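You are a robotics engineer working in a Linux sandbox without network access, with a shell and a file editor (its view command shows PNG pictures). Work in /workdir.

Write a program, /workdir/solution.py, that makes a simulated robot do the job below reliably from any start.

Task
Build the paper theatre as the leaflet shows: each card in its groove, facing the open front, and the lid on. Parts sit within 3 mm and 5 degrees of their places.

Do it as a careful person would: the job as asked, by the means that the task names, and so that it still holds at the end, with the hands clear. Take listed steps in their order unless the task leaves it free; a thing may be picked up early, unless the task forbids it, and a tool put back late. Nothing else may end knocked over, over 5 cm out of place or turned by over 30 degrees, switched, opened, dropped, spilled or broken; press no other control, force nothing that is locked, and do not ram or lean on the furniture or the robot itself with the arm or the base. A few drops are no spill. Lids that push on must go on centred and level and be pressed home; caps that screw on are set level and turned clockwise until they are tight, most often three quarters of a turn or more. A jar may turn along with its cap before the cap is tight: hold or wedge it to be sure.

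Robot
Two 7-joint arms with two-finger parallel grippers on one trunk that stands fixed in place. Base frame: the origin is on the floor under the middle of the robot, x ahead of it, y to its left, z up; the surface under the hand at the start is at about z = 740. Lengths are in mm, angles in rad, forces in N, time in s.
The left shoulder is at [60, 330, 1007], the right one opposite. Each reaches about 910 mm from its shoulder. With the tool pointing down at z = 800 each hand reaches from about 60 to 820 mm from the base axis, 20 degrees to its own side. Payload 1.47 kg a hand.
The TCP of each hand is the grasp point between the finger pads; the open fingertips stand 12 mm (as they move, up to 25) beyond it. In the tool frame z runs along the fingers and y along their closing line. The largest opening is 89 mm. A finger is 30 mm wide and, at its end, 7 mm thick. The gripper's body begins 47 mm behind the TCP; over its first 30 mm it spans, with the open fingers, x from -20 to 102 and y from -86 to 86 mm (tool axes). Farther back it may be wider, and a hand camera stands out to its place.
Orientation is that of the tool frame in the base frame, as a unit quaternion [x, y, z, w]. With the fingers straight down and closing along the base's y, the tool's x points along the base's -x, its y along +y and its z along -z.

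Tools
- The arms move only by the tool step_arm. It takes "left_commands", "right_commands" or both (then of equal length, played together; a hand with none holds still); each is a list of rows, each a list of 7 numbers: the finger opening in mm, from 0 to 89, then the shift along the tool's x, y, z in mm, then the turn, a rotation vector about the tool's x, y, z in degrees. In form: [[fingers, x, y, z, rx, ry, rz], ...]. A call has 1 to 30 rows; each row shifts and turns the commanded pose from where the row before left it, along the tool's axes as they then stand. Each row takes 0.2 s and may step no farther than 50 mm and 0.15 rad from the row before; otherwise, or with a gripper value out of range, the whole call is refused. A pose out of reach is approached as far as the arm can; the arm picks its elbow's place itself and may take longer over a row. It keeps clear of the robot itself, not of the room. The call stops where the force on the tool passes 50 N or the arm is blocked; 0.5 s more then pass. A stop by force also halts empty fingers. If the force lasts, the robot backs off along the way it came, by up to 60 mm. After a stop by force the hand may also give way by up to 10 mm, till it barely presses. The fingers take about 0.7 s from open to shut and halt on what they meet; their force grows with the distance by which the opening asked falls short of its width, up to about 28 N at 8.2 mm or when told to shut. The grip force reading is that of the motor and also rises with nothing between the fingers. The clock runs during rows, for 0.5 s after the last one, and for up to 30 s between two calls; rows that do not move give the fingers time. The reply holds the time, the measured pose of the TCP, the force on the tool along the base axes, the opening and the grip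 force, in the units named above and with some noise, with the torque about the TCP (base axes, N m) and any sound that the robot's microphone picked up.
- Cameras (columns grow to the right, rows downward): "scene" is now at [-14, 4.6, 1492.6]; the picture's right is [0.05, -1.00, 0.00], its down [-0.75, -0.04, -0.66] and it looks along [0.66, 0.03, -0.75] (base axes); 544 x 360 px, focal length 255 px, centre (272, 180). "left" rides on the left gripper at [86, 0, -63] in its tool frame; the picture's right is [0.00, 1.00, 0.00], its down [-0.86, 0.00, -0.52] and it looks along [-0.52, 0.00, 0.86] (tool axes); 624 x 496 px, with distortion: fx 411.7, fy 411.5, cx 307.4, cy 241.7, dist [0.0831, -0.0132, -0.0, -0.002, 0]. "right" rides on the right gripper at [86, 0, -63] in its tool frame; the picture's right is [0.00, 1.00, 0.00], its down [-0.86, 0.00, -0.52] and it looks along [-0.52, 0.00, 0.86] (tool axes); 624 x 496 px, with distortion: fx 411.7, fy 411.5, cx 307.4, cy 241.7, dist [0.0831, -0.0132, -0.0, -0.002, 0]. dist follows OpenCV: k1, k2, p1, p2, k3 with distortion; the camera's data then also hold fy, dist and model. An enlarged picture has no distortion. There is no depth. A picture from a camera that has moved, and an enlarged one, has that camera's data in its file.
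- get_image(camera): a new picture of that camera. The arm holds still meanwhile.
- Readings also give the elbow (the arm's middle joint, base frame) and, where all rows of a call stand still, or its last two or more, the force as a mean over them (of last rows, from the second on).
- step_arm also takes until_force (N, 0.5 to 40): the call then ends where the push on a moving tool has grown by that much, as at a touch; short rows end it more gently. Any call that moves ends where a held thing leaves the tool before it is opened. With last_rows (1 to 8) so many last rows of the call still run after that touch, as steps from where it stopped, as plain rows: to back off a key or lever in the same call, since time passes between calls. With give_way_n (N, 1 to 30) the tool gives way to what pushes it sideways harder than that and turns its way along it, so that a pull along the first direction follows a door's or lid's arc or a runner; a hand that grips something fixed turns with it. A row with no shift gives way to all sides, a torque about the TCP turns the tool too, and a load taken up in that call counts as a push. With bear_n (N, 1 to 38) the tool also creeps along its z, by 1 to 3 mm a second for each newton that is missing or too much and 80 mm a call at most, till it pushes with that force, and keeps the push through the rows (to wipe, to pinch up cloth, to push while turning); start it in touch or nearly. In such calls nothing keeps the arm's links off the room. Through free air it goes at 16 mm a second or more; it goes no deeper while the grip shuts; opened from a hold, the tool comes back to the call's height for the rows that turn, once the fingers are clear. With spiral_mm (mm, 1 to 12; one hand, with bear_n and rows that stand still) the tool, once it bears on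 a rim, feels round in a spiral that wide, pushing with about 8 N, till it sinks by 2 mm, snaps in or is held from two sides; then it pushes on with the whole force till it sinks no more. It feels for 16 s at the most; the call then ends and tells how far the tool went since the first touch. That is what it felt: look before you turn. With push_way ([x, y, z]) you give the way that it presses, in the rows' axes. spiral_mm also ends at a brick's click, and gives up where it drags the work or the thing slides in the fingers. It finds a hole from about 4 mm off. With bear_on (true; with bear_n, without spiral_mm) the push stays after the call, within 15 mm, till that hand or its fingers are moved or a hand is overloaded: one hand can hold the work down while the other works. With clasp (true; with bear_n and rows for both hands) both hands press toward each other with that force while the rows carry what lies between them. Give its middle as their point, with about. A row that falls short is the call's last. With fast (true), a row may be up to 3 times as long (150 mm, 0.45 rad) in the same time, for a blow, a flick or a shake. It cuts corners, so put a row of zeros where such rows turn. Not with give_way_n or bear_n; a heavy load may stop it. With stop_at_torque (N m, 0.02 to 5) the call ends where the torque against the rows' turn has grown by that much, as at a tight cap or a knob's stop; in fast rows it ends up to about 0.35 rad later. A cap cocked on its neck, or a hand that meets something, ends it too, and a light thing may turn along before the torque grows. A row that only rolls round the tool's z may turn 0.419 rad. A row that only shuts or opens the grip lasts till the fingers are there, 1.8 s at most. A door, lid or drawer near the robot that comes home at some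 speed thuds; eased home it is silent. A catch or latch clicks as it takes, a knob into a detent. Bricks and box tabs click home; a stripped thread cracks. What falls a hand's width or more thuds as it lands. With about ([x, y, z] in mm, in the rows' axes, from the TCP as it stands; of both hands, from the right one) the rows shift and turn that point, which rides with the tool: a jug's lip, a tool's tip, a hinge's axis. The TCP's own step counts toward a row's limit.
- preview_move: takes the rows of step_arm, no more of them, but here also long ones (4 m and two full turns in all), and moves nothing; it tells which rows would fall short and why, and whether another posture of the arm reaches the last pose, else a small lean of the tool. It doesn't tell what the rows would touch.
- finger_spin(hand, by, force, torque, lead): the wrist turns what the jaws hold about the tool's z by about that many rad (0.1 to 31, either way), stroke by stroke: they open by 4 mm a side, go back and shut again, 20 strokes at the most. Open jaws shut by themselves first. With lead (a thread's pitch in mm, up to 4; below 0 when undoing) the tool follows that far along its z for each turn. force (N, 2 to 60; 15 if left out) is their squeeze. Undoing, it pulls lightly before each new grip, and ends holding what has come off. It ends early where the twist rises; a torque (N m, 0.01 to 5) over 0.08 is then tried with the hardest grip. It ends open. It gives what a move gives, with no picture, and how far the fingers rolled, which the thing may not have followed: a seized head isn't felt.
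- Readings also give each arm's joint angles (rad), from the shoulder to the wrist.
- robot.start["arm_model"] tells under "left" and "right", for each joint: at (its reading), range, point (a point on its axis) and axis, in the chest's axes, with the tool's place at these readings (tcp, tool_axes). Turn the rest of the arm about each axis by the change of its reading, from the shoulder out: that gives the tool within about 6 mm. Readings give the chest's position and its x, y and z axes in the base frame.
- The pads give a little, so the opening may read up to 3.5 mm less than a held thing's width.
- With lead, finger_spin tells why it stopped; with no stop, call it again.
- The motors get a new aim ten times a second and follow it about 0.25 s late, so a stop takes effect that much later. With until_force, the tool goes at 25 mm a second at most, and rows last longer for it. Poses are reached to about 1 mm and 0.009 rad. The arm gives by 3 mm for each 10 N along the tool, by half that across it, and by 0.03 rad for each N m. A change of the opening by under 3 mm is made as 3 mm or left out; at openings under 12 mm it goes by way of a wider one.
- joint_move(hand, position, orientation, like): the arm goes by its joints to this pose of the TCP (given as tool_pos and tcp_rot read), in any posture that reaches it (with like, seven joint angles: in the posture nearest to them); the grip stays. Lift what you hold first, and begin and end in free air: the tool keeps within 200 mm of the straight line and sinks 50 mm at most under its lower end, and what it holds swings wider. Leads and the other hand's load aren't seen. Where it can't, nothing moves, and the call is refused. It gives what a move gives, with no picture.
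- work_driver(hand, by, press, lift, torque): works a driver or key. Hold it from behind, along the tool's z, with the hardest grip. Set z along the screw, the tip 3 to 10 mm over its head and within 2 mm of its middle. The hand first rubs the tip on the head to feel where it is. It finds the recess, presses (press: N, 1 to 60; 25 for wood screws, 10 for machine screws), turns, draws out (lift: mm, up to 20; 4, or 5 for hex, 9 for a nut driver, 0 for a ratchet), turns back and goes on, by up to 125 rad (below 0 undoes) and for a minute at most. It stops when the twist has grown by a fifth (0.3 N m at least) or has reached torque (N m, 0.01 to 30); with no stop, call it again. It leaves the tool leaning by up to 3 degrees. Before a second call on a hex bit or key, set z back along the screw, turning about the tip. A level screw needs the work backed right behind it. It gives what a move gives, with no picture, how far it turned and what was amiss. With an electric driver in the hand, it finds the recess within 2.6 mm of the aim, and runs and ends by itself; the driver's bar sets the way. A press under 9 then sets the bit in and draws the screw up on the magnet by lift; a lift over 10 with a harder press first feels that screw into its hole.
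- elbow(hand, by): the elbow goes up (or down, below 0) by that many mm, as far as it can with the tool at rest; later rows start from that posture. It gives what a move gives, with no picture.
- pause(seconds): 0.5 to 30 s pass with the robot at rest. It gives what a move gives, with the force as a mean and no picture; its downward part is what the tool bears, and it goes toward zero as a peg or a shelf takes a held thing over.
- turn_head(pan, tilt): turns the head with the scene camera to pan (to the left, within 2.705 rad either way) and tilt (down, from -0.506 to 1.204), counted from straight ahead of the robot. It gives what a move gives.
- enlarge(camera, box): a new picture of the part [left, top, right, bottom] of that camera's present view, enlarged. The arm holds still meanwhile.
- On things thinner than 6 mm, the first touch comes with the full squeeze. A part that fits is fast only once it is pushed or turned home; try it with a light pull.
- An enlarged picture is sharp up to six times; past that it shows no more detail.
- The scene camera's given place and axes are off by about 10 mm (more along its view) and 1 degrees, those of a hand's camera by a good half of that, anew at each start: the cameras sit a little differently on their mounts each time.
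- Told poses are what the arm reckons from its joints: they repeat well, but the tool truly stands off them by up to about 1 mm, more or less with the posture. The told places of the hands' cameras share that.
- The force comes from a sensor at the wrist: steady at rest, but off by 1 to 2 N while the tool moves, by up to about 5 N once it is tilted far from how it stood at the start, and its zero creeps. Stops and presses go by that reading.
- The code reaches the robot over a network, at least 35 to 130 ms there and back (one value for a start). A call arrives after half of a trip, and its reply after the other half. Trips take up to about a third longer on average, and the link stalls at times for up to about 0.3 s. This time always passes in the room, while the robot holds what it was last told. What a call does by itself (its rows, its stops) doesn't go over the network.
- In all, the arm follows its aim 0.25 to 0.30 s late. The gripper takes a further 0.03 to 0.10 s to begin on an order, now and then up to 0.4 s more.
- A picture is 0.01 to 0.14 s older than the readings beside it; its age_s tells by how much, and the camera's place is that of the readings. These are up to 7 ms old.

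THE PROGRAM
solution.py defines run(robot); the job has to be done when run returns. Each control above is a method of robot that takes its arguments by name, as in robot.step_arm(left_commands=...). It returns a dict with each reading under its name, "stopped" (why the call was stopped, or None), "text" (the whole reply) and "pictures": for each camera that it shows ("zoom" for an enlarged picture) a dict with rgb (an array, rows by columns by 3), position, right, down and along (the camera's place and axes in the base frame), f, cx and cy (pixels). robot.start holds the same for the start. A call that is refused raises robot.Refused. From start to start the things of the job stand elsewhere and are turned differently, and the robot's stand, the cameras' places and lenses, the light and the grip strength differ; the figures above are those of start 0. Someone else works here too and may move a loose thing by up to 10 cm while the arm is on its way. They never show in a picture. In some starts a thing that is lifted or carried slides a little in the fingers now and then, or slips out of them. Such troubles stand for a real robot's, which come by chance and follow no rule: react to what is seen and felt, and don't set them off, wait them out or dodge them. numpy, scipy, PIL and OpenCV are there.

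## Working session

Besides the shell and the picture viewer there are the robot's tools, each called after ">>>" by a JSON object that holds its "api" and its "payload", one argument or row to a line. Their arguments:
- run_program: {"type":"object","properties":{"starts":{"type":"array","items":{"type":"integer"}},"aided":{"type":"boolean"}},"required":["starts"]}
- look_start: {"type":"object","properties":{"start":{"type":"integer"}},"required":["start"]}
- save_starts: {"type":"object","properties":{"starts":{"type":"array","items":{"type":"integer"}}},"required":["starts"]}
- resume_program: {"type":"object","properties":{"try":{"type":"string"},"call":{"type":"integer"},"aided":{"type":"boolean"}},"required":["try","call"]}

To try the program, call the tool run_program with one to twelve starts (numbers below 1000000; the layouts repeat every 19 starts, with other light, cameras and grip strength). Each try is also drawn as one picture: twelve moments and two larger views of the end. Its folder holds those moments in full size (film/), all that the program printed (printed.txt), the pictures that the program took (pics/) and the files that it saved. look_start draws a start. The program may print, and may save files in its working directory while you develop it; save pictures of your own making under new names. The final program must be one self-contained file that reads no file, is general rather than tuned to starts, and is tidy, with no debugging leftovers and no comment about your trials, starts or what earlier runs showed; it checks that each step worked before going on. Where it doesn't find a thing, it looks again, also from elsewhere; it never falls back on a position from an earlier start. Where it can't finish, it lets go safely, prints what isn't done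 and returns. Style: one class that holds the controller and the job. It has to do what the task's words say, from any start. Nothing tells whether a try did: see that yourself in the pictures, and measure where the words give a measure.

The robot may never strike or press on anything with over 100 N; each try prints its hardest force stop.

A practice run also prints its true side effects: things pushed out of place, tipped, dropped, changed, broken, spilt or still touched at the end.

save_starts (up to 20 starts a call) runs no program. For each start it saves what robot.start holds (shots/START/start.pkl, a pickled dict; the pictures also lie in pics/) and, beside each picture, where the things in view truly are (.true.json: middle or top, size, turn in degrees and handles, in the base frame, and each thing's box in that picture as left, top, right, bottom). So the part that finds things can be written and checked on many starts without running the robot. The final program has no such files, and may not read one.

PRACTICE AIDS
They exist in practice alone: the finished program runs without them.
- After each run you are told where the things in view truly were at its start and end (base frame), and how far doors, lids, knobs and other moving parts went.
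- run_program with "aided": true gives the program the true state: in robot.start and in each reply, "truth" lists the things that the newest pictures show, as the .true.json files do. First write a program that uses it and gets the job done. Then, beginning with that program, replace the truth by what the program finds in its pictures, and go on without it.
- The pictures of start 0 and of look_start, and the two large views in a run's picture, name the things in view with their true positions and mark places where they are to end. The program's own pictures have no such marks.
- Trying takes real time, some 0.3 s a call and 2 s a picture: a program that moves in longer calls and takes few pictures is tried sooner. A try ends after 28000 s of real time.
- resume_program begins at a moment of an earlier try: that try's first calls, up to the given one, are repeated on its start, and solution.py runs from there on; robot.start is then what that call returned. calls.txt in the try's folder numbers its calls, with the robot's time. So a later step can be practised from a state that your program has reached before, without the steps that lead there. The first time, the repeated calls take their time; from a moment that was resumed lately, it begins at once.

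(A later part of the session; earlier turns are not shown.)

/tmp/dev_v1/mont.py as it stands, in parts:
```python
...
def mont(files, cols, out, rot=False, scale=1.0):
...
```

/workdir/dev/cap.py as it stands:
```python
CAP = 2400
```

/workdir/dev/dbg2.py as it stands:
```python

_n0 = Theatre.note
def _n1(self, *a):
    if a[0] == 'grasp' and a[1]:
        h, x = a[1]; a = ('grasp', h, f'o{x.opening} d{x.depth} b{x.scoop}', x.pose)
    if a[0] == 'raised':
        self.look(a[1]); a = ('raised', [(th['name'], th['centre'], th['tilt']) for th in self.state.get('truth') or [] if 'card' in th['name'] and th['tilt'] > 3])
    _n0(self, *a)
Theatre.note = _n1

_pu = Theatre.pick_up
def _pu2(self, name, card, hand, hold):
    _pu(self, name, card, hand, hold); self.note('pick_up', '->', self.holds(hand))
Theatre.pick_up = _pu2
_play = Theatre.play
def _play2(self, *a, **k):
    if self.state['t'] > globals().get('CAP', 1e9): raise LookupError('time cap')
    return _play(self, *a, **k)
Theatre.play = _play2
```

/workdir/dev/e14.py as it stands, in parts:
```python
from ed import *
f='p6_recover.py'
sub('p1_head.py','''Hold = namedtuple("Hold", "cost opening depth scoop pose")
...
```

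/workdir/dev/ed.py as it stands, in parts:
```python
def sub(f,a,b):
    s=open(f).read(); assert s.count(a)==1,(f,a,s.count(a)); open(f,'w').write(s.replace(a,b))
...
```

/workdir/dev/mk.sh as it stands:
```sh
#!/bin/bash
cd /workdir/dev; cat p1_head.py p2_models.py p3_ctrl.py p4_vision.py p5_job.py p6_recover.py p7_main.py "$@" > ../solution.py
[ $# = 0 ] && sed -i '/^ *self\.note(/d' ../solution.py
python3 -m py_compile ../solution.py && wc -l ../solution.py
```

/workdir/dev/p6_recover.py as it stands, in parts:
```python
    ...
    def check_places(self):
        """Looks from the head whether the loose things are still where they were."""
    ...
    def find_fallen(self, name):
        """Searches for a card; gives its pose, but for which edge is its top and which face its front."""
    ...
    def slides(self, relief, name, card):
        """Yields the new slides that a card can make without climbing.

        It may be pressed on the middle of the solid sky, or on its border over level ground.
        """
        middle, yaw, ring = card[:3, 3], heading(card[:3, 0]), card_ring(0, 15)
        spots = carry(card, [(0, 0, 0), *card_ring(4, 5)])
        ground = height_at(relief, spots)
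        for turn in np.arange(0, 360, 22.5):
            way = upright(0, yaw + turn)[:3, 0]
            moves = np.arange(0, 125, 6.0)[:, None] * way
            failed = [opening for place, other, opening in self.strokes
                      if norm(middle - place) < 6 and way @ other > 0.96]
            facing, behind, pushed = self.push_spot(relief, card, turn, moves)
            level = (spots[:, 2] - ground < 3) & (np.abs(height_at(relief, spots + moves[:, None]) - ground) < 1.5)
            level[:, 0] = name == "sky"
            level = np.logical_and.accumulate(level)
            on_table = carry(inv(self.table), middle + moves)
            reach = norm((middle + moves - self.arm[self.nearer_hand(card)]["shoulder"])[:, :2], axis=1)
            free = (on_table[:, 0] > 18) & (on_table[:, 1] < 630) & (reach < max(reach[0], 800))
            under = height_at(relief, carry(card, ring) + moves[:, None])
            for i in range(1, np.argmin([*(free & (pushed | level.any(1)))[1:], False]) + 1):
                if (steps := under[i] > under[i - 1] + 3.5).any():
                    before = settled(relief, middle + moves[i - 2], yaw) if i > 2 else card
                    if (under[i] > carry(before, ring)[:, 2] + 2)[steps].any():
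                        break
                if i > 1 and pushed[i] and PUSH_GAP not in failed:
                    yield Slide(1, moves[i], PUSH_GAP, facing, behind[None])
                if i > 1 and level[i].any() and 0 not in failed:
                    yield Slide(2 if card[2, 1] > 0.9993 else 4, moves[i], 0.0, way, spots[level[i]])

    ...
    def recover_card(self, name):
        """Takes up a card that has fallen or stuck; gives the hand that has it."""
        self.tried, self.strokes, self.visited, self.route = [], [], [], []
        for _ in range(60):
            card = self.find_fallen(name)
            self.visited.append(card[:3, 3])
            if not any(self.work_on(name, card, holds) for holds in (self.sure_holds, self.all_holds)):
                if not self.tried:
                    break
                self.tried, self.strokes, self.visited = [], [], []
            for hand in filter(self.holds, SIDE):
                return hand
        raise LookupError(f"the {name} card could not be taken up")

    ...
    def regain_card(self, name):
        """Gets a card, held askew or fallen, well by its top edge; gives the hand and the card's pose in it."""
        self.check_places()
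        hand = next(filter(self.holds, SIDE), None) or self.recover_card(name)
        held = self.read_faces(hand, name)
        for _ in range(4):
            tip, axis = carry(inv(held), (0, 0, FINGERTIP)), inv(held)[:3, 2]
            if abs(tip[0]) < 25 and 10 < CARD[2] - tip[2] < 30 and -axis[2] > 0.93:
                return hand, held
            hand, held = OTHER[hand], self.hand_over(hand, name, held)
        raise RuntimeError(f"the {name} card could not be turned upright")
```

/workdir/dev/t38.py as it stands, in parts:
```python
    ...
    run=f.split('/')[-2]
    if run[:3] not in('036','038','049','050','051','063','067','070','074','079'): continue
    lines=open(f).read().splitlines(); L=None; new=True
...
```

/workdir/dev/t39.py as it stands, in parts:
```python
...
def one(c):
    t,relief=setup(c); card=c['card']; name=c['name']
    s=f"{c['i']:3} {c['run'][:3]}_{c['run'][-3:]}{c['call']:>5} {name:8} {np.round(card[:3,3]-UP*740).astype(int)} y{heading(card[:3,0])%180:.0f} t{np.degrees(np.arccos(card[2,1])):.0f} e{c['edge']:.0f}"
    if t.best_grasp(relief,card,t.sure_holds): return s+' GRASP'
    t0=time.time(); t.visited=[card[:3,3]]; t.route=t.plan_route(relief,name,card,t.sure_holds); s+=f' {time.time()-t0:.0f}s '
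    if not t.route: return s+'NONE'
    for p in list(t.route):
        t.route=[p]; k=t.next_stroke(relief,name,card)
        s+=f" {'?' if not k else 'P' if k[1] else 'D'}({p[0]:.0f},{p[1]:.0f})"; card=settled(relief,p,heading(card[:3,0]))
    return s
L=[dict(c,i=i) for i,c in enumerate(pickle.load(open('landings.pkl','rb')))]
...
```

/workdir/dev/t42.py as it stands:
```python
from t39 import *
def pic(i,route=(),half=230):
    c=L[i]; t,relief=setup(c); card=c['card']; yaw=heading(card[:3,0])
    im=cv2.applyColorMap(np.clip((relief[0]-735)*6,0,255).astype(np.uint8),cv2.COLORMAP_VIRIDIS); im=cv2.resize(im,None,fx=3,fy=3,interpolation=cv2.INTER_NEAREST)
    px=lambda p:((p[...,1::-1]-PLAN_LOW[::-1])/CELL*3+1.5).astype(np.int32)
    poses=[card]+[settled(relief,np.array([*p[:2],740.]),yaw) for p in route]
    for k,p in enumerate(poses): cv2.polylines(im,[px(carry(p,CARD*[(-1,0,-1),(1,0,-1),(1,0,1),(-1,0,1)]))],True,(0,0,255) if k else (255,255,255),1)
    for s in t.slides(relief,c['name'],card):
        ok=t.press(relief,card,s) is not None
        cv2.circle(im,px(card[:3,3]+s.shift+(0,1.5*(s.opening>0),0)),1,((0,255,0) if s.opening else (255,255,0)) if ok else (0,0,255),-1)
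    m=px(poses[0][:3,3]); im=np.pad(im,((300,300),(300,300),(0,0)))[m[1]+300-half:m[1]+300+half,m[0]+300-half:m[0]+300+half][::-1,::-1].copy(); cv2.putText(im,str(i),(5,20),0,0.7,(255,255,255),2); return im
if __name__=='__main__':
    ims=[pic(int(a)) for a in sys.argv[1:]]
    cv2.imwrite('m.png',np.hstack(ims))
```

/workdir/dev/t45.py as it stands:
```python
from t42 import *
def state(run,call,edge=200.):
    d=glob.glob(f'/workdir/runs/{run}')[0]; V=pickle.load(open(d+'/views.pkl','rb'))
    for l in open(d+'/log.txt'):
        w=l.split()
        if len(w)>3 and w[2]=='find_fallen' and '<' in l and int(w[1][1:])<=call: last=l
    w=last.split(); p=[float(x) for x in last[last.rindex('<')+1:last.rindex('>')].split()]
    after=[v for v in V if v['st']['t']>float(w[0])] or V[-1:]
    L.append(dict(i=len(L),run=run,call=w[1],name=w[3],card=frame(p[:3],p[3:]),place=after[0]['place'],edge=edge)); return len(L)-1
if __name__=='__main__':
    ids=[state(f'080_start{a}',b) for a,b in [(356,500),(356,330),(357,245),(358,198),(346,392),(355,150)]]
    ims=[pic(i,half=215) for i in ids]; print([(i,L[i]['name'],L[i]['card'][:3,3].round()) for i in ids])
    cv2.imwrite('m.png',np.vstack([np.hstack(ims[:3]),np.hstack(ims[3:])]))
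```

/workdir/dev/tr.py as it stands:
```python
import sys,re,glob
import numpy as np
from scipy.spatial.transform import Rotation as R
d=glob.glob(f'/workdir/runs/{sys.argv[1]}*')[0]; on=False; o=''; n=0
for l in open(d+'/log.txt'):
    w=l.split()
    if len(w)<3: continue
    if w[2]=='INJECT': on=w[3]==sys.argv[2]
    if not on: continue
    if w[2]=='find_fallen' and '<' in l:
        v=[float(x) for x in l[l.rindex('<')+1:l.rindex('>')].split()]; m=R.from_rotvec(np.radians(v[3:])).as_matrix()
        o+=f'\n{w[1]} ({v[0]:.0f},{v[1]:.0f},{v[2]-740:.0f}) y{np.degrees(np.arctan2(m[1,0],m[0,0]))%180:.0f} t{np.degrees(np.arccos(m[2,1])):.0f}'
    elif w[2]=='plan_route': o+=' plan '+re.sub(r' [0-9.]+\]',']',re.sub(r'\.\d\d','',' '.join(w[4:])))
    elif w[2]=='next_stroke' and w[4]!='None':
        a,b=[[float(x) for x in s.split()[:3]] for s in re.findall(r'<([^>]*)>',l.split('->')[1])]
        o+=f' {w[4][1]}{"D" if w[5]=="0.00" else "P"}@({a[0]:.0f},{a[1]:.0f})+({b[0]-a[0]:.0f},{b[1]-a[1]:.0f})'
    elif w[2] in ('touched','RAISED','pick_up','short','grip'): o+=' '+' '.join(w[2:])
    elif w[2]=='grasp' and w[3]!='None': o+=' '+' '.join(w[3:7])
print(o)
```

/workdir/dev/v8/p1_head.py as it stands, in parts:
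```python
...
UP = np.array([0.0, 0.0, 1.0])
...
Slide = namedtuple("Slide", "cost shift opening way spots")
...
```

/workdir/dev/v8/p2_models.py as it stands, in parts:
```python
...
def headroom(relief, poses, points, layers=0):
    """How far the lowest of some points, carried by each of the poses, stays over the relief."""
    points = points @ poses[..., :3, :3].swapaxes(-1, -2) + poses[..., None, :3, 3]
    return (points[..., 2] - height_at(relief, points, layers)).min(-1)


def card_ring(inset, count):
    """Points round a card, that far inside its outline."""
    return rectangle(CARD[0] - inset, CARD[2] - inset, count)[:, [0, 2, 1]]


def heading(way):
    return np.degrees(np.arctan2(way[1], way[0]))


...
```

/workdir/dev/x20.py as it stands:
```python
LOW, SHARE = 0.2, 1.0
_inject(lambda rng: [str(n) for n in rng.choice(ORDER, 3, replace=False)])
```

View /workdir/dev/m.png

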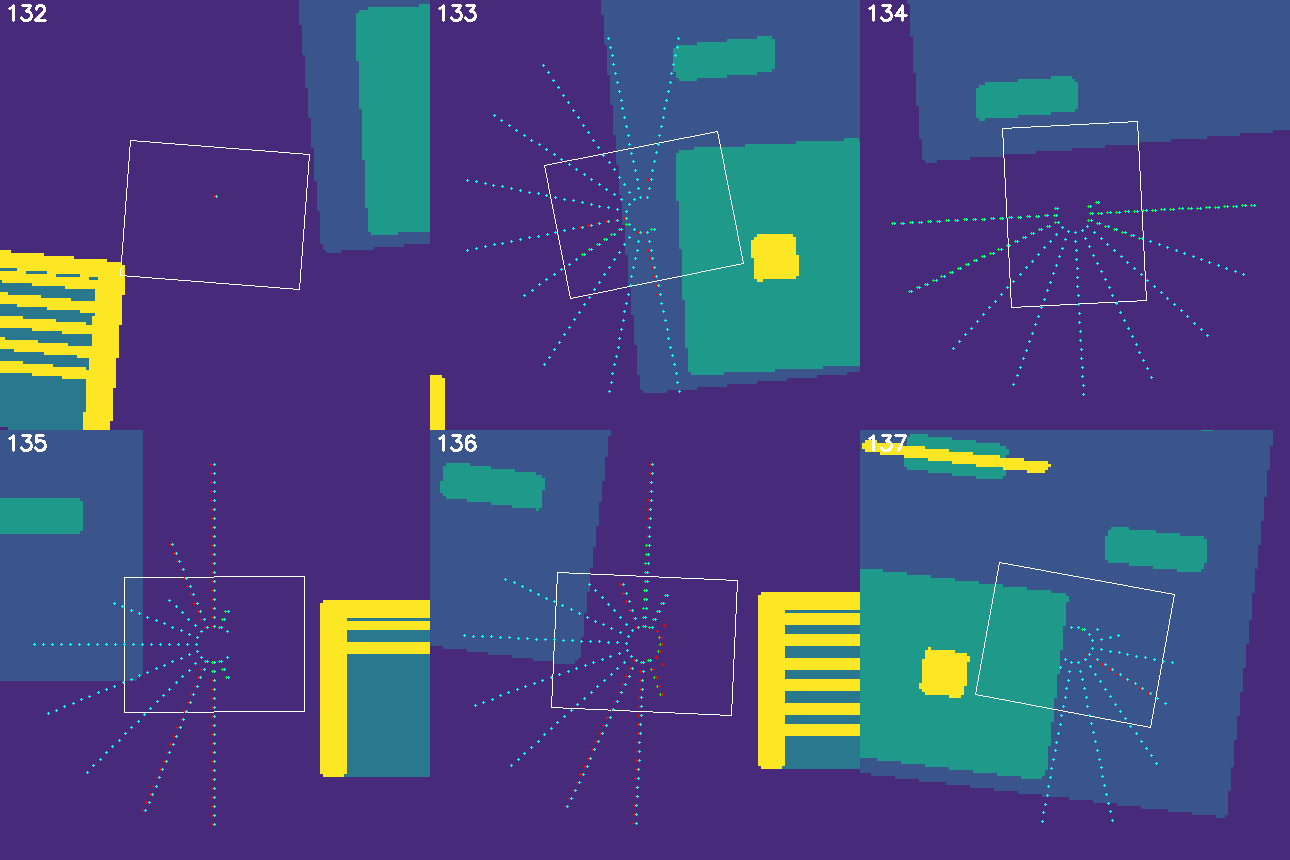

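```bash
cd /workdir/dev; python3 tr.py 080_start357 orchard | cut -c1-220 | head -14; grep -E "refined|STOP #(29|30)" ../runs/080_start357/log.txt | sed -n 2,14p | cut -c1-230; python3 tr.py 080_start356 fence | cut -c1-200
```

```text
#205 (502,231,7) y16 t5 plan [[433 314] [362 403] [290 492] [271 555]] lP@(537,175)+(-69,89) touched True 0.16 40.00
#230 (449,329,6) y3 t4 lD@(406,286)+(-85,76) touched True -0.65 0.00
#251 (449,330,6) y3 t4 plan [[396 438] [345 546] [273 542]] lP@(471,268)+(-52,113) touched True 6.26 40.00
#261 (448,330,6) y3 t4 lD@(394,310)+(-51,108) touched True -0.67 0.00
#283 (449,330,6) y3 t4 plan [[444 414] [393 522] [280 563]] lP@(452,267)+(-4,89) touched True 6.26 40.00
#293 (449,330,6) y3 t4 lD@(393,327)+(-4,84) touched True -0.61 0.00
#307 (448,331,6) y1 t4 plan [[449 253] [408 147] [288 144] [268 94]] lP@(447,395)+(2,-83) touched True 0.26 40.00
#320 (444,253,5) y1 t3 lP@(461,317)+(-39,-106) touched True 6.26 40.00
#331 (444,253,5) y1 t3 lD@(388,284)+(-39,-101) touched True -0.78 0.00
#344 (444,252,5) y1 t3 plan [[398 356] [350 466] [271 497] [270 545]] lP@(464,189)+(-46,109) touched True 6.56 40.00
#355 (444,252,5) y1 t3 lD@(389,218)+(-46,104) touched True -0.87 0.00
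#376 (445,253,6) y1 t4 plan [[442 366] [394 476] [282 520] [270 548]] lP@(446,189)+(-2,119) touched True 6.36 40.00
#388 (445,252,5) y1 t3 lD@(389,235)+(-2,114) touched True -1.20 0.00
443.5 #205 refined [0.94 1.00 0.75 0.48] [<0.32 -0.11 0.14 0.05 0.01 -0.04> <-1.38 -4.69 -0.04 -0.00 0.03 0.27> <-0.86 -4.91 -0.12 -0.07 -0.00 0.26> <2.44 -0.18 0.02 0.02 0.02 -0.75>]
509.1 #230 refined [0.91 0.00 0.05 0.00] [<0.38 0.59 -0.06 0.00 -0.05 -0.01> <-0.00 0.00 0.00 0.00 0.00 0.00> <2.07 -6.84 -0.00 0.00 0.00 1.67> <-0.00 0.00 0.00 0.00 0.00 0.00>]
561.0 #251 refined [0.80 0.00 0.07 0.00] [<-0.05 0.15 0.08 0.00 0.03 0.05> <-0.00 0.00 0.00 0.00 0.00 0.00> <-10.38 -3.94 0.01 0.02 -0.00 1.99> <-0.00 0.00 0.00 0.00 0.00 0.00>]
593.2 #261 refined [0.91 0.00 0.05 0.00] [<0.25 -0.09 0.00 -0.01 -0.03 -0.01> <-0.00 0.00 0.00 0.00 0.00 0.00> <1.85 -8.27 0.00 -0.00 0.00 0.67> <-0.00 0.00 0.00 0.00 0.00 0.00>]
646.3 #283 refined [0.84 0.00 0.07 0.00] [<-0.04 -0.09 0.04 0.00 0.01 0.01> <-0.00 0.00 0.00 0.00 0.00 0.00> <-7.72 -5.12 -0.01 -0.00 0.00 1.74> <-0.00 0.00 0.00 0.00 0.00 0.00>]
680.9 #293 refined [0.88 0.00 0.06 0.00] [<-0.03 0.10 -0.03 -0.00 -0.03 -0.05> <-0.00 0.00 0.00 0.00 0.00 0.00> <-2.82 -2.24 -0.00 0.00 -0.00 3.00> <-0.00 0.00 0.00 0.00 0.00 0.00>]
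   STOP #296 step_arm: stopped in row 23 (left hand): the force on the tool changed by as much as  F [0.4, 0.2, 0.8] [0.3, 0.3, -0.5] T [-0.04, 0.07, -0.02] [-0.06, 0.03, 0.01] gap 0.0 88.8
   STOP #299 step_arm: stopped in row 19 (left hand): the force on the tool passed its limit at 50 F [0.5, 0.5, 2.0] [-0.1, -0.2, -0.8] T [0.03, 0.1, 0.0] [0.0, -0.02, 0.01] gap 0.0 88.8
716.9 #307 refined [0.65 0.00 0.09 0.00] [<-0.31 0.93 0.01 -0.01 -0.00 0.69> <-0.00 0.00 0.00 0.00 0.00 0.00> <-9.37 -3.58 0.01 -0.00 0.01 2.29> <-0.00 0.00 0.00 0.00 0.00 0.00>]
   STOP #309 step_arm: stopped in row 23 (left hand): the force on the tool changed by as much as  F [0.7, 0.1, 0.5] [0.0, 0.3, -0.7] T [-0.02, 0.11, -0.01] [-0.06, -0.01, 0.02] gap 39.9 88.8
760.3 #320 refined [0.95 0.00 0.10 0.75] [<-0.31 -1.30 0.14 0.01 0.02 -0.56> <-0.00 0.00 0.00 0.00 0.00 0.00> <-12.08 -7.87 -0.01 -0.02 -0.00 -0.32> <4.77 2.81 0.01 -0.00 0.00 0.80>]
789.6 #331 refined [0.94 0.00 0.11 0.75] [<-0.17 0.16 0.11 0.01 0.06 0.05> <-0.00 0.00 0.00 0.00 0.00 0.00> <-8.89 -5.68 -0.01 -0.01 0.00 -0.02> <0.00 0.45 0.00 -0.00 0.00 0.20>]
828.0 #344 refined [0.89 1.00 0.06 0.75] [<-0.04 -0.23 0.01 0.02 0.09 -0.09> <0.06 0.73 -0.01 -0.01 -0.00 0.21> <-13.91 -2.24 -0.00 0.00 -0.00 0.96> <-2.14 -2.74 -0.00 0.00 -0.00 -0.28>]

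#322 (616,-176,13) y101 t11 plan [[630 -165]] rD@(589,-125)+(15,10) touched True -0.11 0.00
#334 (616,-176,14) y101 t12 rD@(605,-122)+(10,15) touched True 0.36 0.00
#347 (619,-172,13) y101 t11 rD@(624,-115)+(12,2) touched True -1.33 0.00
#359 (624,-76,1) y92 t1 plan [[569 -101] [449 -106] [345 -154] [318 -94]] rP@(686,-54)+(-59,-26) touched True 0.76 40.00
#371 (565,-84,1) y92 t1 rD@(604,-37)+(8,-16) touched True 0.58 0.00
#384 (570,-95,1) y91 t0 plan [[543 -107] [423 -110] [345 -112] [317 -101]] rP@(634,-75)+(-32,-12) touched True 1.26 40.00
#396 (539,-101,1) y88 t1 plan [[551 -101] [539 -105] [425 -101] [318 -98]] rD@(505,-156)+(12,-0) touched True 0.08 0.00
#409 (550,-100,1) y88 t0 rP@(614,-83)+(-16,-4) touched True 1.06 40.00
#421 (536,-101,1) y88 t0 plan [[524 -105] [405 -100] [327 -97] [330 -19] [317 14]] rP@(601,-85)+(-16,-4) touched True 1.06 40.00
#433 (522,-103,1) y86 t1 plan [] plan []
#440 (522,-103,1) y86 t0 plan [] plan []
```

```bash
cd /workdir/dev; python3 - <<'E'
from ed import *
sub('p6_recover.py','''        for _ in range(60):
            card = self.find_fallen(name)
''','''        for _ in range(60):
            self.check_places()
            card = self.find_fallen(name)
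''')
sub('p6_recover.py','''        self.check_places()
        hand = next(filter''','''        hand = next(filter''')
sub('p6_recover.py','level[:, 0] = name == "sky"','level[:, 0] &= name == "sky"')
sub('p6_recover.py','''        It may be pressed on the middle of the solid sky, or on its border over level ground.''','''        It may be pressed where it lies on level ground: on its border, or on the middle of the solid sky.''')
sub('p6_recover.py','''facing, behind[None])''','''facing, behind + np.outer((0, 12, -12), np.cross(UP, facing)))''')
sub('t38.py',"'074','079')","'074','079','080')")
sub('t39.py',"""'P' if k[1] else 'D'}""","""'P' if k[1] else 'D' if card[2,1]>0.9993 else 'T'}""")
E
python3 t38.py; grep -n "regain_card" p*.py | head; time OMP_NUM_THREADS=1 python3 t39.py > t39.out; head -1 t39.out; grep -E "T\(|NONE|\?" t39.out
```

```text
167
p5_job.py:318:                self.insert_card(name, *(self.regain_card(name) if attempt else self.take_card(name)))
p6_recover.py:445:    def regain_card(self, name):
p6_v2.py:370:    def regain_card(self, name):
p6_v3.py:366:    def regain_card(self, name):
p6_v4.py:377:    def regain_card(self, name):
96 direct of 167
  8 038_161  #70 sky      [ 746 -221   10] y112 t12 e200 9s  T(733,-234) T(703,-233) P(696,-217)
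 24 049_167  #72 sky      [ 689 -339   19] y102 t0 e200 33s  D(695,-329) ?(736,-320)
 30 050_169 #339 fence    [572   9  10] y26 t8 e200 3s  T(584,5) P(573,-0) T(599,-54)
 32 050_170 #149 pine     [424 156   4] y13 t3 e200 16s  P(436,154) ?(500,199) P(470,204)
 37 050_173  #69 sky      [ 703 -176   19] y99 t0 e200 26s  D(709,-186) ?(737,-232) P(744,-243) P(756,-190)
 43 051_181  #72 sky      [ 684 -317   19] y87 t0 e200 3s  D(688,-329) ?(709,-385) P(729,-342) P(741,-342)
 49 070_343 #204 fence    [ 544 -124   16] y90 t9 e199 4s  T(544,-195)
 50 070_343 #389 arch     [351  26   7] y88 t9 e199 29s  T(270,114) P(274,234) P(279,348) D(237,460) D(241,550) P(219,560)
 60 070_348  #74 sky      [ 583 -174   15] y90 t11 e200 3s  T(584,-126)
 62 070_348 #768 fence    [544 -81  15] y77 t12 e200 0s  T(554,-88)
 72 070_353  #73 sky      [553  26   0] y91 t0 e198 9s NONE
 76 074_343 #204 fence    [ 539 -121   16] y92 t9 e199 4s  T(541,-181) P(551,-203)
 89 074_348  #74 sky      [ 580 -170   16] y90 t12 e200 2s  T(580,-128)
101 074_353  #81 sky      [516  36  44] y90 t78 e198 0s NONE
103 074_354 #202 fence    [393 -33   5] y64 t3 e198 21s  T(274,-25) P(282,95) P(290,215) P(338,311) P(260,402) D(268,522) P(219,546)
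106 079_343 #218 fence    [ 536 -113   15] y97 t10 e199 4s  T(544,-179) P(559,-205)
117 079_348  #72 sky      [ 582 -164   16] y90 t12 e200 2s  T(582,-128)
129 079_353  #73 sky      [561  50   0] y90 t0 e198 9s NONE
143 080_348  #72 sky      [ 583 -174   16] y90 t11 e200 2s  T(583,-126)
real	7m25.176s
user	13m52.475s
sys	0m2.483s
```

```bash
cd /workdir/dev; cat > t46.py <<'E'
from t42 import *
ids=[int(a) for a in sys.argv[1:]]
ims=[pic(i,half=170) for i in ids]
mont(ims,4,'m.png')
E
OMP_NUM_THREADS=1 python3 t46.py 49 76 62 50 103 8 30 32 24 37 43 143; python3 tr.py 080_start348 sky | head -7 | cut -c1-250
```

```text
#72 (583,-174,16) y90 t11 plan [[583 -125]] rD@(583,-174)+(0,48) touched True -1.55 0.00
#97 (587,-171,15) y90 t2 plan [] right o18 d7 b120.0 short 0.08 grip right 0.00 -> 0.00 grip right 18.00 -> 18.00 pick_up -> False
#126 (587,-183,16) y87 t3 plan [] right o18 d7 b120.0 pick_up -> False
#135 (587,-183,15) y87 t3 plan [] plan []
#142 (587,-183,15) y87 t3 plan [[586 -195]] rD@(587,-183)+(-1,-12) touched True -2.03 0.00
#163 (586,-193,15) y87 t3 plan [] right o18 d7 b120.0 pick_up -> False
```

View /workdir/dev/m.png

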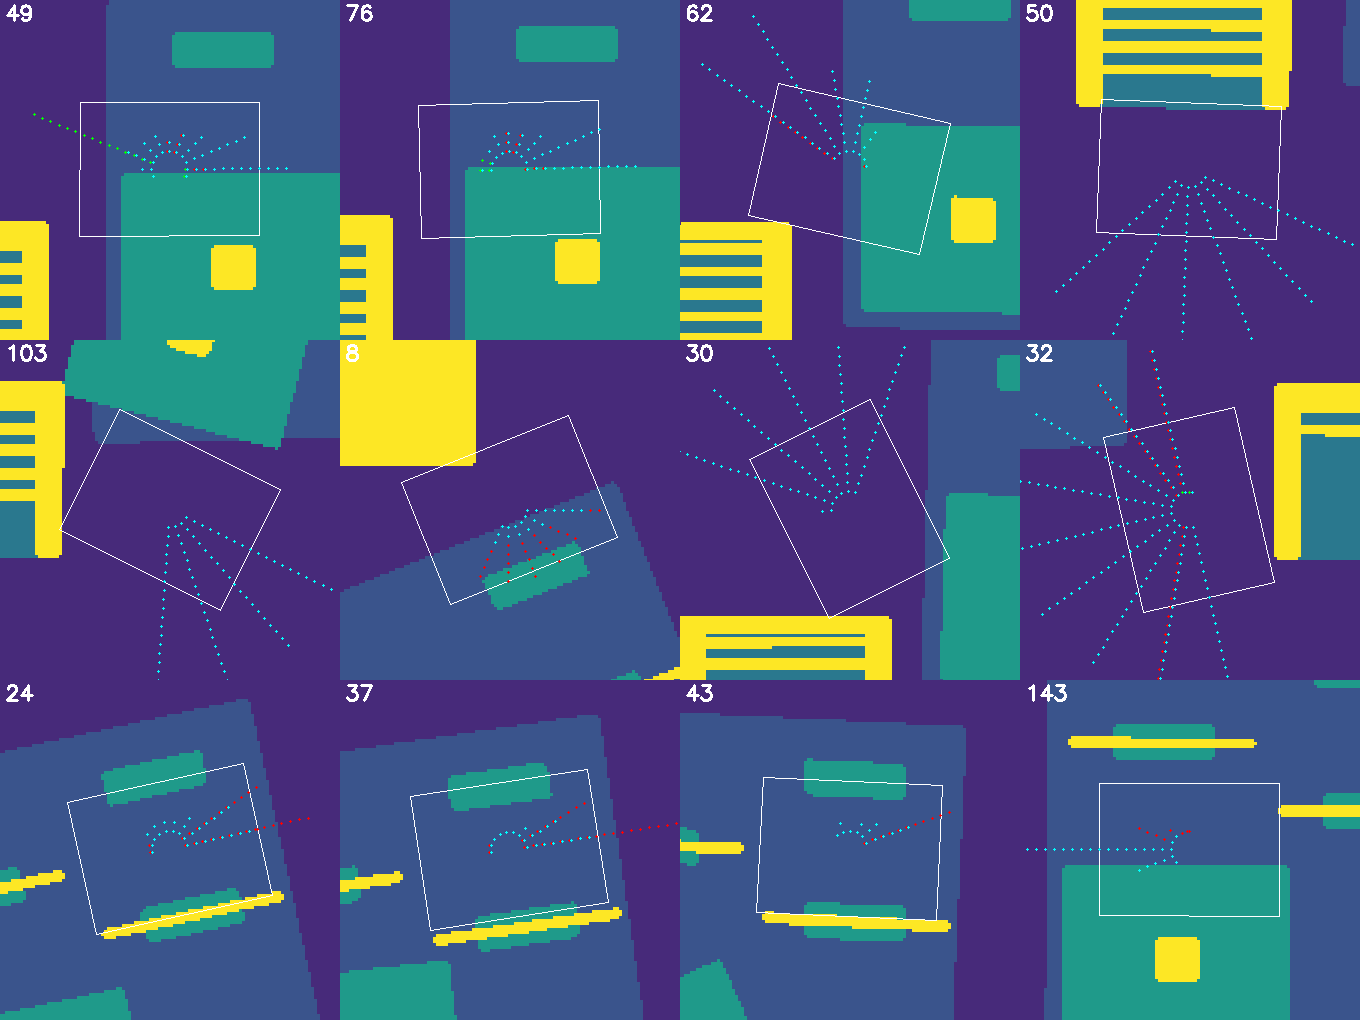

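```bash
cd /workdir/dev; python3 - <<'E'
from ed import *
sub('p6_recover.py','level[:, 0] &= name == "sky"','level[:, 0] = name == "sky" and flat')
sub('p6_recover.py','Slide(2 if card[2, 1] > 0.9993 else 4,','Slide(2 if flat else 5,')
sub('p6_recover.py','''        It may be pressed where it lies on level ground: on its border, or on the middle of the solid sky.''','''        It may be pressed on its border over level ground; the solid sky, lying flat, also on its middle.''')
sub('p6_recover.py','''        middle, yaw, ring = card[:3, 3], heading(card[:3, 0]), card_ring(0, 15)
''','''        middle, yaw, flat = card[:3, 3], heading(card[:3, 0]), card[2, 1] > 0.9993
        ring = card_ring(0 if headroom(relief, card, card_ring(0, 15)) > -3 else 4, 15)
''')
E
cat > t47.py <<'E'
from t45 import *
for a,b,e in [(356,500,300.),(356,400,300.)]: print(one(L[state(f'080_start{a}',b,e)]))
E
OMP_NUM_THREADS=1 python3 t47.py;  OMP_NUM_THREADS=1 python3 t39.py 24 37 43 143 32 30 103 50 49
```

```text
167 080_356 #440 fence    [ 522 -103    1] y86 t0 e300 3s  P(505,-109) P(445,-104) D(337,-140) P(318,-83)
168 080_356 #396 fence    [ 539 -101    1] y88 t1 e300 17s  P(505,-114) P(399,-154) P(322,-119)
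0 direct of 9
 24 049_167  #72 sky      [ 689 -339   19] y102 t0 e200 33s  D(728,-311)
 37 050_173  #69 sky      [ 703 -176   19] y99 t0 e200 3s  D(756,-189)
 43 051_181  #72 sky      [ 684 -317   19] y87 t0 e200 3s  D(739,-343)
143 080_348  #72 sky      [ 583 -174   16] y90 t11 e200 2s  T(583,-126)
 32 050_170 #149 pine     [424 156   4] y13 t3 e200 16s  P(436,154) ?(500,199) P(470,204)
 30 050_169 #339 fence    [572   9  10] y26 t8 e200 1s  T(578,-2) P(580,-44)
103 074_354 #202 fence    [393 -33   5] y64 t3 e198 8s  T(392,-45) P(400,-29)
 50 070_343 #389 arch     [351  26   7] y88 t9 e199 30s  T(310,138) P(314,258) P(319,378) P(277,491) P(236,603) P(218,604)
 49 070_343 #204 fence    [ 544 -124   16] y90 t9 e199 4s  T(544,-195)
```

```bash
cd /workdir/dev; ./mk.sh debug.py dbg2.py inj.py x20.py cap.py
```

```text
1810 ../solution.py
```

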